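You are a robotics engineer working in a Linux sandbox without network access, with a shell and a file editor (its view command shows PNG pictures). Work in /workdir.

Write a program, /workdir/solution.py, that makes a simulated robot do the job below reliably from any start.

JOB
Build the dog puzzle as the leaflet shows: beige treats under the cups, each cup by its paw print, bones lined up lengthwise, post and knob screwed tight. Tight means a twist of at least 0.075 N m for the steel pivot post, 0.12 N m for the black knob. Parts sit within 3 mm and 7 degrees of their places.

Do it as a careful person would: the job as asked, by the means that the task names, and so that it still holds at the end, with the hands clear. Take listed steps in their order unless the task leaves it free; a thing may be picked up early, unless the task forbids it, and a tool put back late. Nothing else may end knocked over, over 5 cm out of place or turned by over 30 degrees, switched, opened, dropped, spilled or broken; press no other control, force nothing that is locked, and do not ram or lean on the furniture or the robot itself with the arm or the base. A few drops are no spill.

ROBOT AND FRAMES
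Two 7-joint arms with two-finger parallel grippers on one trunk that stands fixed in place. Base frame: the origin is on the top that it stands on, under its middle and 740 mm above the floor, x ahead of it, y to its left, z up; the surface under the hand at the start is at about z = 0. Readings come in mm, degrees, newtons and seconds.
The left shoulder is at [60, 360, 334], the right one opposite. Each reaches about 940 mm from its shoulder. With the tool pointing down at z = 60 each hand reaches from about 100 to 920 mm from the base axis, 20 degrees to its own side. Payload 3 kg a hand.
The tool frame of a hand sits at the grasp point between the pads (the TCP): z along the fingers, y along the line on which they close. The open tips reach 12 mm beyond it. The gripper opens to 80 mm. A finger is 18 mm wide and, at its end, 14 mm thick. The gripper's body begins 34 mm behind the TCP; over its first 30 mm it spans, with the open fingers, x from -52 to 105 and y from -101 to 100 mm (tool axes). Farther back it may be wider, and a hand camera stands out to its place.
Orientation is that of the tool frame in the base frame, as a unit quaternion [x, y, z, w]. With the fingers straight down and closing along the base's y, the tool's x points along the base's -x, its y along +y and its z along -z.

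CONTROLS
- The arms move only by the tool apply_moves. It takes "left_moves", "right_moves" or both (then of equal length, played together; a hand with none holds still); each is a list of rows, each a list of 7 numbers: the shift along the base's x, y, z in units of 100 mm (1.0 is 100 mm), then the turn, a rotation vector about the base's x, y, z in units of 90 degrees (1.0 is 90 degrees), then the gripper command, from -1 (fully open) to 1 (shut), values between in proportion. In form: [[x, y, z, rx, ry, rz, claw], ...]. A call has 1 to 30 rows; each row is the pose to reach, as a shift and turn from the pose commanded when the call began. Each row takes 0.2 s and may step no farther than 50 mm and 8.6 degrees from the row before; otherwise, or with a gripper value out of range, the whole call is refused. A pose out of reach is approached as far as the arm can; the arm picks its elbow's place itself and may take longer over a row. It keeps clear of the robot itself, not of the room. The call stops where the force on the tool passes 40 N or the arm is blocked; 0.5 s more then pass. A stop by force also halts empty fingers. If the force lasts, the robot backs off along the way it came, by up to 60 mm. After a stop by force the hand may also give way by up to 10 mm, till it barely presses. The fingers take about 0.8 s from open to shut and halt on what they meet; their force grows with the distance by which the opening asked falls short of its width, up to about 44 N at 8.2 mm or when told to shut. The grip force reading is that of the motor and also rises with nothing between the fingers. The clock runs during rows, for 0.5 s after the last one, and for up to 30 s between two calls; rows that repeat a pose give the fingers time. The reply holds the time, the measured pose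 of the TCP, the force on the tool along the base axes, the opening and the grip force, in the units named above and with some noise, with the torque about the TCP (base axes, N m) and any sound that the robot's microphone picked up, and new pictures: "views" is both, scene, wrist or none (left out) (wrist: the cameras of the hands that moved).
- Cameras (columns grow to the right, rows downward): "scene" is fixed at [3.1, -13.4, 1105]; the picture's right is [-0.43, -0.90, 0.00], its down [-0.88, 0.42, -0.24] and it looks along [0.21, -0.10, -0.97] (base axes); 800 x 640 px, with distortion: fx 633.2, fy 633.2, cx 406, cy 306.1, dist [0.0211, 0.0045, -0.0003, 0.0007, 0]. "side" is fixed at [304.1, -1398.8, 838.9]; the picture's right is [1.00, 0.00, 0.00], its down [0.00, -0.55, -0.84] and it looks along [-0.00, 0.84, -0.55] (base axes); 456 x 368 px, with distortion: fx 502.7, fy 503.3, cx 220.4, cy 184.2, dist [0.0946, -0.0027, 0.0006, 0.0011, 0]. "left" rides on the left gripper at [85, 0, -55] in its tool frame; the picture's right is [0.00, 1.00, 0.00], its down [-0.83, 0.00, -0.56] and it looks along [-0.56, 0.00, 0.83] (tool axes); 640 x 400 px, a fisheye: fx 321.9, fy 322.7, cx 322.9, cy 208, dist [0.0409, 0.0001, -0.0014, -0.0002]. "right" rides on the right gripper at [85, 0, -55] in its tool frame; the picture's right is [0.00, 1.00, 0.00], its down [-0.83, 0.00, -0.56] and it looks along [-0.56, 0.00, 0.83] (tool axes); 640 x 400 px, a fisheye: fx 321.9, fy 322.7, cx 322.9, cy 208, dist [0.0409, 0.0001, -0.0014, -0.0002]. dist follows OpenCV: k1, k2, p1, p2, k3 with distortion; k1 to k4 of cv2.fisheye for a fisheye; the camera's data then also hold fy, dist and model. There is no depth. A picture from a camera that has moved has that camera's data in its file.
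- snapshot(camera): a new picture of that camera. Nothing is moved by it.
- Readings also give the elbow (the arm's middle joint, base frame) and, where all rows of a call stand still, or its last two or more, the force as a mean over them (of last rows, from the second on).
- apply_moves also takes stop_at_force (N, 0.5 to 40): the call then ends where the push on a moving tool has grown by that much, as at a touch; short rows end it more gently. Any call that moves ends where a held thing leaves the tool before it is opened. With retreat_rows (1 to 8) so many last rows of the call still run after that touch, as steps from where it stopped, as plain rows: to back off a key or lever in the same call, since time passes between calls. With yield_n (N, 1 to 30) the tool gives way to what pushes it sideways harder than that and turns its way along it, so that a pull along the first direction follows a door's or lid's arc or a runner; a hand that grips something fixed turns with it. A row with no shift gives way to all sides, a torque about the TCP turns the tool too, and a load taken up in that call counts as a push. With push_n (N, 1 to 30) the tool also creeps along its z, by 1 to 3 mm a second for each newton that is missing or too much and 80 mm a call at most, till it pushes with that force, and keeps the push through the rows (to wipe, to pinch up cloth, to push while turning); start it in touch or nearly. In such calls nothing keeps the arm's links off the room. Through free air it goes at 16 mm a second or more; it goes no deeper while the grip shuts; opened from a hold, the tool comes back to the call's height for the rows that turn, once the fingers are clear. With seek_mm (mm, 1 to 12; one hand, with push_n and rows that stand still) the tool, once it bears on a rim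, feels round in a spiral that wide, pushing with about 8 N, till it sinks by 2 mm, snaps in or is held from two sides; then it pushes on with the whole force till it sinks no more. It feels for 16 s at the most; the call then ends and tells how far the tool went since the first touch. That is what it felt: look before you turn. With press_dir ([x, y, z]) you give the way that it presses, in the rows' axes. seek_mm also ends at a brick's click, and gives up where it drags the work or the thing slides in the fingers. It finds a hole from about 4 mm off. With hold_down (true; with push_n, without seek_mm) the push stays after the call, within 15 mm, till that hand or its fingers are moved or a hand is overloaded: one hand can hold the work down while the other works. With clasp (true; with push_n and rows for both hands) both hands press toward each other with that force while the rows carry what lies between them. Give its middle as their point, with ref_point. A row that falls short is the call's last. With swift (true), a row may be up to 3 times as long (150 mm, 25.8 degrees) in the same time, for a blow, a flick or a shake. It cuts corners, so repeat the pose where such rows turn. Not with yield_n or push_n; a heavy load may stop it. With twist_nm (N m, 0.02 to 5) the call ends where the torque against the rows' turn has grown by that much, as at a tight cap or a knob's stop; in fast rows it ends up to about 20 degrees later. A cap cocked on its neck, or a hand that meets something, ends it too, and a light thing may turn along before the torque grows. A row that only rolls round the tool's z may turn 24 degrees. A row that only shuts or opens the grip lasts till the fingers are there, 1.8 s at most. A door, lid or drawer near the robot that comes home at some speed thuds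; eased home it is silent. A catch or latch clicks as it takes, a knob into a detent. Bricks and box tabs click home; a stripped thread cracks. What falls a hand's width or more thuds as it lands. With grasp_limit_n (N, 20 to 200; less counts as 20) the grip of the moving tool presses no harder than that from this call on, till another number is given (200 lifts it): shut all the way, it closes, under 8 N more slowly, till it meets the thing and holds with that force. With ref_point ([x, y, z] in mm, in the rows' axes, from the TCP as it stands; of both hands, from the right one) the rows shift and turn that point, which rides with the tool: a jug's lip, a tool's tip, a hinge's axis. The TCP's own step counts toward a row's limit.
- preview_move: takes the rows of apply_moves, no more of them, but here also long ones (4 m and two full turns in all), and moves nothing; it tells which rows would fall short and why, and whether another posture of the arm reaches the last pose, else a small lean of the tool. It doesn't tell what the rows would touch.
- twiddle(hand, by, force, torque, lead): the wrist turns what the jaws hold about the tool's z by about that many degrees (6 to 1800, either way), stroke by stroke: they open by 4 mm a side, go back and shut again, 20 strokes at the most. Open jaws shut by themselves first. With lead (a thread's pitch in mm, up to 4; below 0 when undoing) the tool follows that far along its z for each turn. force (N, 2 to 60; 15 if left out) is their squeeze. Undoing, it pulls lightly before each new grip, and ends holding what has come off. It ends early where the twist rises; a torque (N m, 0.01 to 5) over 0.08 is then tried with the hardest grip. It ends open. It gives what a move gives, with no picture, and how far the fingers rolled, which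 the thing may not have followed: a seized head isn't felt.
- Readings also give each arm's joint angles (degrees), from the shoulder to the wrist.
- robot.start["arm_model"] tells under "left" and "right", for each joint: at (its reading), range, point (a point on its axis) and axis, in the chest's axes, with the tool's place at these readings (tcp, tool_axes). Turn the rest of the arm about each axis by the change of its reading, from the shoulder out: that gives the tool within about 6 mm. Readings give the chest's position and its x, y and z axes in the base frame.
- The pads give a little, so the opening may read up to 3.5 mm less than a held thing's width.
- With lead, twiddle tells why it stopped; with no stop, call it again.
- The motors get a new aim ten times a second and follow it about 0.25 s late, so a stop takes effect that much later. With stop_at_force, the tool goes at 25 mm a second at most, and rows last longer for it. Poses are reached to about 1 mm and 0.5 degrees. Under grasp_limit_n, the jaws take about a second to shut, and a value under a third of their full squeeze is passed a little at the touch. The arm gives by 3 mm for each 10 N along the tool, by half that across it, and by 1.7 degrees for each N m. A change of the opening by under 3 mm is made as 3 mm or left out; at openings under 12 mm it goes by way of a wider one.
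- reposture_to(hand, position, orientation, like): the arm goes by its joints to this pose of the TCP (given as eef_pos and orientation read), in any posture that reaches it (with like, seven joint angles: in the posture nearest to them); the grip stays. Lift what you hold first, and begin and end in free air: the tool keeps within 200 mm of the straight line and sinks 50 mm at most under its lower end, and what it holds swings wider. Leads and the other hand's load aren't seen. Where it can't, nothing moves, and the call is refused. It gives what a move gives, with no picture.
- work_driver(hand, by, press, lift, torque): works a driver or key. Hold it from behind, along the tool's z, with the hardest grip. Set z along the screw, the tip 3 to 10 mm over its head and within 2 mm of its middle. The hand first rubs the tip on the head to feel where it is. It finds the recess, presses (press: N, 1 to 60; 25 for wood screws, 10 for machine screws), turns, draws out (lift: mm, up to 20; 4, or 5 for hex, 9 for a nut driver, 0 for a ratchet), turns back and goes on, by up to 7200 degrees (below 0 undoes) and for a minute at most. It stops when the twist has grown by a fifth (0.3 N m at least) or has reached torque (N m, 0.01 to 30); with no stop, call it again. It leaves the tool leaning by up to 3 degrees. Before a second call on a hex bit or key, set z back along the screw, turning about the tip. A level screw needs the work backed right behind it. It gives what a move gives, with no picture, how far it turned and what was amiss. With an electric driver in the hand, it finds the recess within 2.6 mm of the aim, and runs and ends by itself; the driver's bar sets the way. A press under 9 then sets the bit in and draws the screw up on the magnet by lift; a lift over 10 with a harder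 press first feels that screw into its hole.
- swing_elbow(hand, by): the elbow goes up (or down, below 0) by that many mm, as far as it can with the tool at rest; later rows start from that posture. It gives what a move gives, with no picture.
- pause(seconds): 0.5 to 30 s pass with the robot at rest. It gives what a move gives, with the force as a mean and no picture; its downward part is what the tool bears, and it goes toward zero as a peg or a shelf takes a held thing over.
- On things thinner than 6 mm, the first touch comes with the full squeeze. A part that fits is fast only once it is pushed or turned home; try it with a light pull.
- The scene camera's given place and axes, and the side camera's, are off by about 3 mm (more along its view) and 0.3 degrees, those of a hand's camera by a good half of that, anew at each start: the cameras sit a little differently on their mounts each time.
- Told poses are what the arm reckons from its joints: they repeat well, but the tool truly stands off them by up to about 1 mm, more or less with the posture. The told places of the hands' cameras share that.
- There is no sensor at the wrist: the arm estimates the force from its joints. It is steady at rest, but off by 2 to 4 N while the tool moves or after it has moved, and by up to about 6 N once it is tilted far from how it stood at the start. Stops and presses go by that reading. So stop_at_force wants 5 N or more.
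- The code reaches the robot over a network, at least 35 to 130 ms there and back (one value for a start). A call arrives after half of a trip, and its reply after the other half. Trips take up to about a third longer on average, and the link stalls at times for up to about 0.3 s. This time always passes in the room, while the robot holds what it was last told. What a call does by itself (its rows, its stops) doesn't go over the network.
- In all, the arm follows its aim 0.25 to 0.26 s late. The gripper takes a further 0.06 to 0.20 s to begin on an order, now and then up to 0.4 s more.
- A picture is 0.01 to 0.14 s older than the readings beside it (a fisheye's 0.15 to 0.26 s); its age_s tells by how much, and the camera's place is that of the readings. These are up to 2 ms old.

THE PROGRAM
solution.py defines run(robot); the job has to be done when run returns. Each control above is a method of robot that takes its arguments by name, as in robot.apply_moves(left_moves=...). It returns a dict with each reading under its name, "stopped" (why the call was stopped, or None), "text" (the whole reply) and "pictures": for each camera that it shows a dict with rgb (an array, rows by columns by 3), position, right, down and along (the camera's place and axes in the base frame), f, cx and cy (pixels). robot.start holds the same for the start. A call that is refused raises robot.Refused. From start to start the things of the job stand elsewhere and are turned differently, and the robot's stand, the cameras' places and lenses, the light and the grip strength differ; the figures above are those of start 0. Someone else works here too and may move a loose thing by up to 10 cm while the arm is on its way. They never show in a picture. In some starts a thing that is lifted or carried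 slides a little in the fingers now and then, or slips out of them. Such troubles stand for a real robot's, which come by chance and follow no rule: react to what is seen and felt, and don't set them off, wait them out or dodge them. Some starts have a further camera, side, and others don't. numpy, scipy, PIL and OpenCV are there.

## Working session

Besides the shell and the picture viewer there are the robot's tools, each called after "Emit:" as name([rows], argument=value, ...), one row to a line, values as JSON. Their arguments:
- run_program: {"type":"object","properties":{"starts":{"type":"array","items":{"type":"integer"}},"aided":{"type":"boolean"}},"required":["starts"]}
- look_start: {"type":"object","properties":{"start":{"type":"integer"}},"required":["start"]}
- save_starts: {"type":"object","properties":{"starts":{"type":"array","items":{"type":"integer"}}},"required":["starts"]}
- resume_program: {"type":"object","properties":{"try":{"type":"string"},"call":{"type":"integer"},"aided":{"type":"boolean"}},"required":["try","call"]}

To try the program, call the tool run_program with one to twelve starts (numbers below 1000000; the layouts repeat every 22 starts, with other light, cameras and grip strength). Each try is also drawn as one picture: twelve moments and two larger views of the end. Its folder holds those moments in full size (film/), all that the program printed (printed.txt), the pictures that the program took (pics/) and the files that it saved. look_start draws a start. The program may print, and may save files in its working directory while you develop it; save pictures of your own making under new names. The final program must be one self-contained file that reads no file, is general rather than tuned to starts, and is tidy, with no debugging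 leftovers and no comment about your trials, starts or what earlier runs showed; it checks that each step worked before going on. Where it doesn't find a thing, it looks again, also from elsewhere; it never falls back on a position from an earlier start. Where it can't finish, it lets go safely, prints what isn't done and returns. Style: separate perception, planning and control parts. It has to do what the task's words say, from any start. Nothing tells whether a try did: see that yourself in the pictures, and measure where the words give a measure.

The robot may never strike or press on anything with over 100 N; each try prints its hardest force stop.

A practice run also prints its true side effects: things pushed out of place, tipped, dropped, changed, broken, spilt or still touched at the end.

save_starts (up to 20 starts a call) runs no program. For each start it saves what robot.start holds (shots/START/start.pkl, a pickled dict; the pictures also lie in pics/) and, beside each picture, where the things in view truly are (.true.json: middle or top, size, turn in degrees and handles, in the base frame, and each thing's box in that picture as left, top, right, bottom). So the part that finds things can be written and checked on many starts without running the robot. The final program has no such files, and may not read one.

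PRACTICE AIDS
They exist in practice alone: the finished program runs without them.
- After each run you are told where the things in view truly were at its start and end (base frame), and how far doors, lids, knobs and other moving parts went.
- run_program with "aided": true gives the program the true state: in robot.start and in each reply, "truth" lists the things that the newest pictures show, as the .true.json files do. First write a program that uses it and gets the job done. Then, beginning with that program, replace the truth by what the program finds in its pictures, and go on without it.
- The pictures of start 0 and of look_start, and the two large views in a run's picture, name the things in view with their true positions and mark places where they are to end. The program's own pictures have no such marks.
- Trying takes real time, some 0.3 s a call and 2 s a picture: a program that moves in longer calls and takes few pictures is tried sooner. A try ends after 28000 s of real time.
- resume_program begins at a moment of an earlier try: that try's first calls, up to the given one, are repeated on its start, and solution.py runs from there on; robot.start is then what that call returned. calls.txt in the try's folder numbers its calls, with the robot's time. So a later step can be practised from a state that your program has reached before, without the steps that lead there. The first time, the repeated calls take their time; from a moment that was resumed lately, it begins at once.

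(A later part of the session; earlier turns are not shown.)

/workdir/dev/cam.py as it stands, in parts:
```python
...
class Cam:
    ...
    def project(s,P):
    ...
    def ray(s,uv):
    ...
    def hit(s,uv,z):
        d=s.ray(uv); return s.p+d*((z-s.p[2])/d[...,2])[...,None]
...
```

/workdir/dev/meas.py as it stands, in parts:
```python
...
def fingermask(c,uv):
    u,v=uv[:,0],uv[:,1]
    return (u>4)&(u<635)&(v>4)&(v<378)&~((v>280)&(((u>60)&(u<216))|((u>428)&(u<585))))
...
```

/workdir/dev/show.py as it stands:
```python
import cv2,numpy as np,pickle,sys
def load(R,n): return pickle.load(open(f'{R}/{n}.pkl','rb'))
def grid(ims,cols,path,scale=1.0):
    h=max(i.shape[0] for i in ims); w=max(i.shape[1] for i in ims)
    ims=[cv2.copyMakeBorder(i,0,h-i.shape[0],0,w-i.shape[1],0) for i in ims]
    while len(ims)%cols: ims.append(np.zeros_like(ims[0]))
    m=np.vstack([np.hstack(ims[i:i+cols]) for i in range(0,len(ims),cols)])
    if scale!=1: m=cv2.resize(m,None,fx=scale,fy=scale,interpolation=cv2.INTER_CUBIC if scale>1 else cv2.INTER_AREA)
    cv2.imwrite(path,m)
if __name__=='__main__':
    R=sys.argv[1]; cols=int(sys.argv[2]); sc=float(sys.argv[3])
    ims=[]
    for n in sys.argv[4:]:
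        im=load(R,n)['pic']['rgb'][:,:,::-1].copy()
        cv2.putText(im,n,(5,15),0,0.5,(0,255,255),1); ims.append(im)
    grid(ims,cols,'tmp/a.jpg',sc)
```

View /workdir/tmp/m0.jpg

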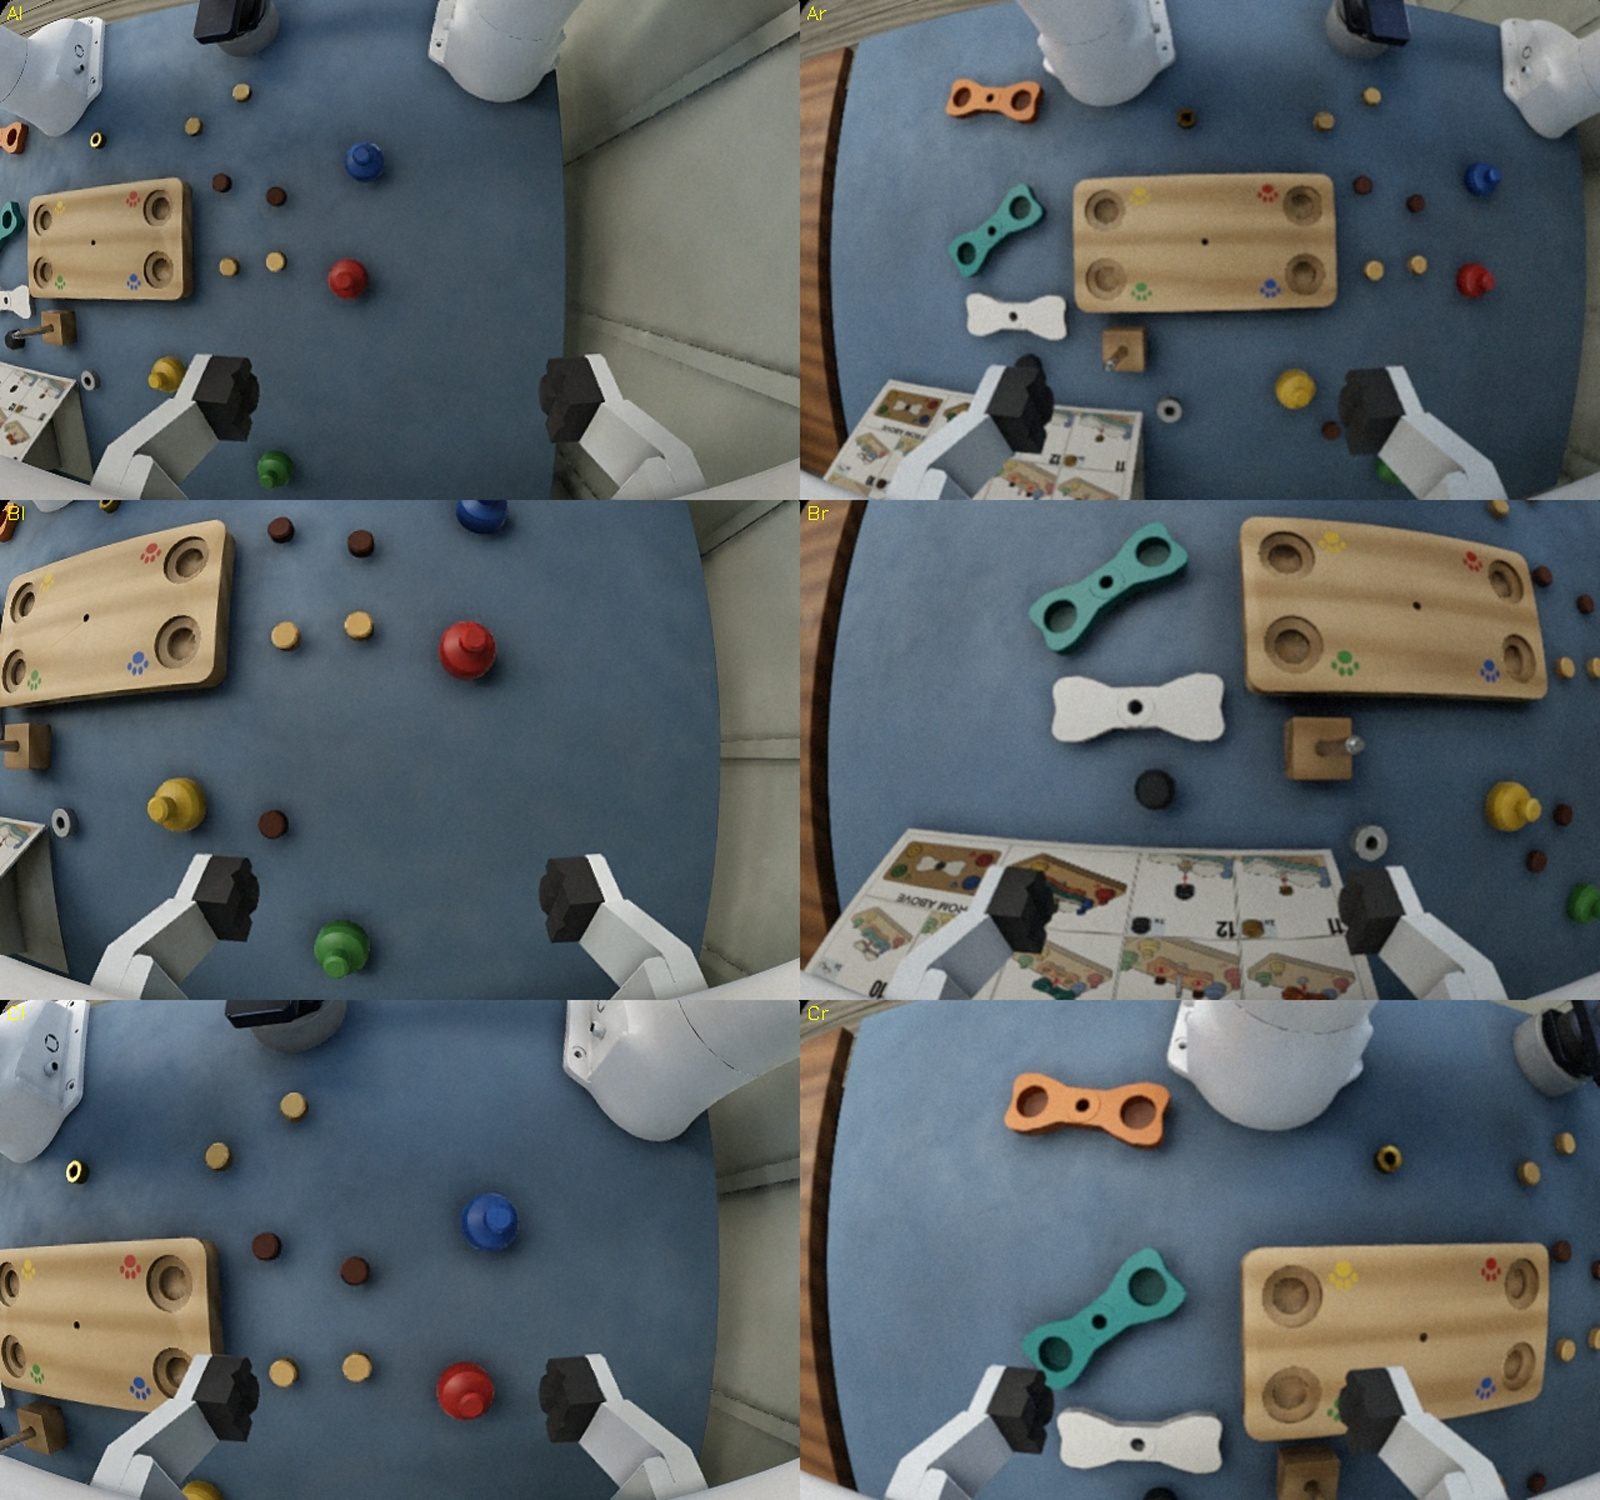

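```bash
cd /workdir && cat > tmp/c1.py <<'E'
import sys,glob,json; sys.path.insert(0,'dev')
from meas import *
np.set_printoptions(precision=2,suppress=True,linewidth=170)
from collections import defaultdict
S=defaultdict(list); TT=[]
for R in sorted(glob.glob('runs/009_start*')):
    for n in 'Al Ar Bl Br Cl Cr D E'.split():
        d=load(R,n); c=Cam(d['pic']); rgb=cv2.GaussianBlur(c.rgb.astype(np.float32),(0,0),1)
        L=np.log(rgb+6)
        F=np.dstack([L.mean(2),L[...,0]-L[...,1],L[...,2]-L[...,1]])
        uu,vv=np.meshgrid(np.arange(0,640,4),np.arange(0,280,4)); uv=np.stack([uu.ravel(),vv.ravel()],1)
        P=c.hit(uv,0); dd=c.ray(uv)
        ok=(dd[:,2]<-.2)&(P[:,0]>0)&(P[:,0]<700)&(abs(P[:,1])<600)
        f=F[uv[ok,1],uv[ok,0]]
        w=f[:,2]-f[:,1]; m=np.median(f[w>np.percentile(w,40)],0); 
        t=f[np.hypot(*(f[:,1:]-m[1:]).T)<.25]; m=np.median(t,0)
        TT.append(np.r_[m,t.std(0)])
        for t in d['truth']:
            p=np.array(t['centre']); k=t['name']
            a=np.radians(t['yaw']); ex=np.array([np.cos(a),np.sin(a),0])
            if 'bone' in k: p=p+ex*25; p[2]=t['foot_top_z'][1]
            if 'board' in k: p=p+ex*40; p[2]=30
            if 'dog' in k: p[2]=14
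            u=c.project(p[None])
            if not fingermask(c,u)[0]: continue
            u=u[0].round().astype(int)
            S[k].append(np.median(F[u[1]-2:u[1]+3,u[0]-2:u[0]+3].reshape(-1,3),0)-m)
TT=np.array(TT); print('table',np.percentile(TT,[0,5,50,95,100],axis=0))
for k,v in S.items():
    v=np.array(v); print(k,len(v),*[np.percentile(v[:,i],[2,15,50,85,98]) for i in range(3)])
zs=set()
for f in glob.glob('shots/*/**/*scene*.true.json',recursive=True):
    for t in json.load(open(f)):
        if isinstance(t,dict): zs.add((t['name'],tuple(t.get('foot_top_z',())),t.get('tilt')))
print(sorted(zs))
E
python3 tmp/c1.py; python3 dev/show.py runs/009_start22 1 1 Ar >/dev/null; python3 - <<'E'
import sys,glob; sys.path.insert(0,'/workdir/dev')
from show import *
ims=[load(R,'Br')['pic']['rgb'][:,:,::-1].copy() for R in sorted(glob.glob('/workdir/runs/009_start*'))]
grid(ims,3,'/workdir/tmp/a.jpg',0.85)
E
```

```text
table [[ 3.68 -0.28  0.01  0.19  0.03  0.02]
 [ 3.96 -0.23  0.04  0.21  0.03  0.02]
 [ 4.32 -0.16  0.12  0.29  0.05  0.04]
 [ 4.57 -0.1   0.19  0.37  0.07  0.06]
 [ 4.77 -0.06  0.22  0.4   0.09  0.07]]
puzzle board 72 [0.18 0.26 0.41 0.6  0.78] [0.29 0.33 0.36 0.4  0.44] [-0.58 -0.52 -0.49 -0.41 -0.35]
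beige dog treat 233 [0.04 0.24 0.39 0.51 0.66] [0.3  0.34 0.38 0.43 0.46] [-0.73 -0.67 -0.62 -0.57 -0.5 ]
red hiding cup 53 [-1.24 -1.12 -0.79 -0.39 -0.24] [1.1  1.32 1.56 1.79 1.9 ] [-0.35 -0.32 -0.29 -0.23 -0.17]
blue hiding cup 39 [-1.22 -0.93 -0.54 -0.1   0.15] [-0.53 -0.48 -0.39 -0.25 -0.18] [0.29 0.38 0.54 0.62 0.66]
brown dog treat 238 [-1.02 -0.87 -0.68 -0.55 -0.42] [0.42 0.62 0.67 0.71 0.75] [-0.47 -0.44 -0.39 -0.35 -0.2 ]
yellow hiding cup 63 [-0.66 -0.48 -0.25  0.19  0.35] [0.33 0.39 0.45 0.52 0.55] [-1.71 -1.59 -1.48 -1.3  -1.06]
orange treat bone 30 [0.08 0.12 0.31 0.54 0.7 ] [0.49 0.56 0.61 0.68 0.78] [-0.85 -0.79 -0.67 -0.56 -0.51]
teal treat bone 43 [-0.15 -0.01  0.25  0.46  0.56] [-0.79 -0.62 -0.39 -0.28 -0.17] [-0.25 -0.21 -0.2  -0.18 -0.16]
white cover bone 41 [0.59 0.66 0.91 1.05 1.11] [0.15 0.17 0.2  0.22 0.24] [-0.22 -0.21 -0.19 -0.17 -0.15]
green hiding cup 30 [-1.12 -0.9  -0.34 -0.13 -0.03] [-0.52 -0.48 -0.38 -0.31 -0.29] [-1.08 -1.01 -0.86 -0.79 -0.77]
[]
```

View /workdir/tmp/a.jpg

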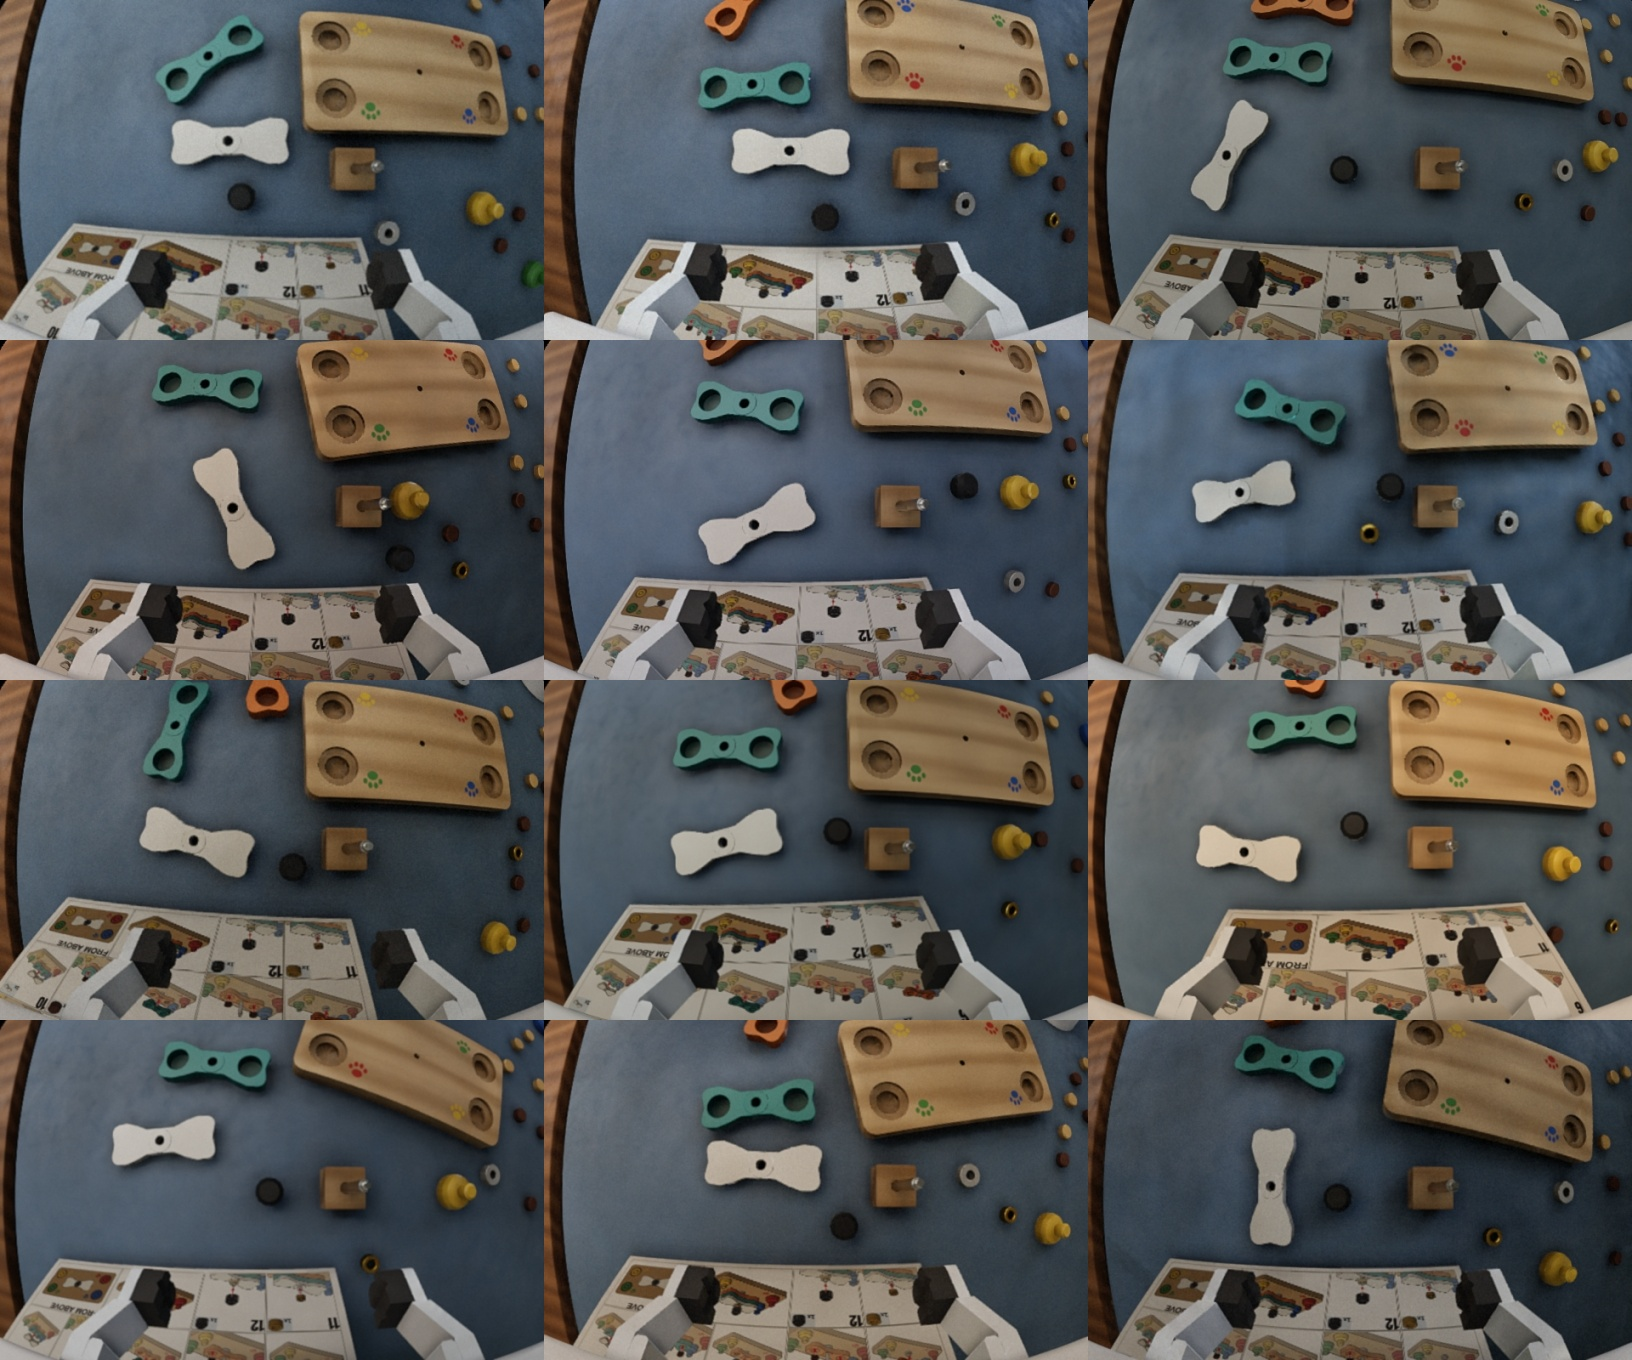

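```bash
cd /workdir && cat > tmp/c2.py <<'E'
import sys,glob,json; sys.path.insert(0,'dev')
from meas import *
np.set_printoptions(precision=2,suppress=True,linewidth=190)
def feat(rgb):
    L=np.log(cv2.GaussianBlur(rgb.astype(np.float32),(0,0),1)+6)
    return np.dstack([L.mean(2),L[...,0]-L[...,1],L[...,2]-L[...,1]])
for R in sorted(glob.glob('runs/009_start*'))[:5]:
    o=[]
    for n in 'Ar Br Cr D E'.split():
        F=feat(load(R,n)['pic']['rgb']); o.append(np.median(F[385:398,5:40].reshape(-1,3),0))
    print(R,*o)
R='runs/005_start0'
for n in 'brd0 brd3 brd8 post0 knob0 white0 teal0 cup0 spacer0 treat0 collar0'.split():
    F=feat(load(R,n)['pic']['rgb']); f=F[:280].reshape(-1,3); w=f[:,2]-f[:,1]
    print(n,np.median(F[385:398,5:40].reshape(-1,3),0),np.median(f[w>np.percentile(w,90)],0),F[...,0].mean().round(2))
E
python3 tmp/c2.py; python3 dev/show.py runs/005_start0 3 0.85 brd0 brd8 post0 post1 knob0 white0 teal0 cup0 spacer0 treat0 collar0 pole0
```

```text
runs/009_start22 [ 5.22 -0.01  0.01] [ 5.24 -0.01 -0.  ] [ 5.32 -0.   -0.  ] [ 4.91 -0.01 -0.01] [ 4.88 -0.   -0.03]
runs/009_start24 [ 5.33 -0.01  0.01] [ 5.35 -0.   -0.  ] [ 5.28  0.   -0.01] [ 4.98  0.01 -0.01] [ 4.92  0.03 -0.03]
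runs/009_start26 [ 5.15  0.01 -0.04] [ 5.04  0.02 -0.04] [ 5.13  0.01 -0.03] [ 4.82  0.   -0.03] [ 4.93  0.02 -0.05]
runs/009_start28 [ 5.06  0.06 -0.03] [ 5.22  0.06 -0.04] [ 5.08  0.07 -0.05] [ 4.87  0.06 -0.05] [ 4.76  0.08 -0.07]
runs/009_start30 [5.12 0.02 0.02] [5.19 0.03 0.01] [5.07 0.03 0.  ] [4.88 0.01 0.02] [4.86 0.03 0.01]
brd0 [ 5.17 -0.04  0.03] [ 4.   -0.26  0.17] 4.47
brd3 [ 5.37  0.   -0.01] [ 3.97 -0.27  0.15] 4.36
brd8 [ 5.2  -0.01 -0.  ] [ 4.2  -0.24  0.18] 4.55
post0 [ 4.98 -0.   -0.05] [ 4.04 -0.26  0.18] 4.26
knob0 [ 4.91  0.   -0.05] [ 4.06 -0.28  0.18] 4.27
white0 [ 4.76  0.03 -0.06] [ 4.27 -0.66 -0.07] 4.25
teal0 [ 4.84 -0.   -0.05] [ 4.14 -0.96 -0.07] 4.26
cup0 [ 5.   -0.   -0.04] [ 4.1  -0.25  0.16] 3.94
spacer0 [ 4.95  0.   -0.06] [ 4.16 -0.26  0.18] 3.98
treat0 [ 4.77  0.05 -0.09] [ 4.1  -0.25  0.17] 4.01
collar0 [ 5.04  0.03 -0.04] [ 4.14 -0.25  0.18] 4.66
```

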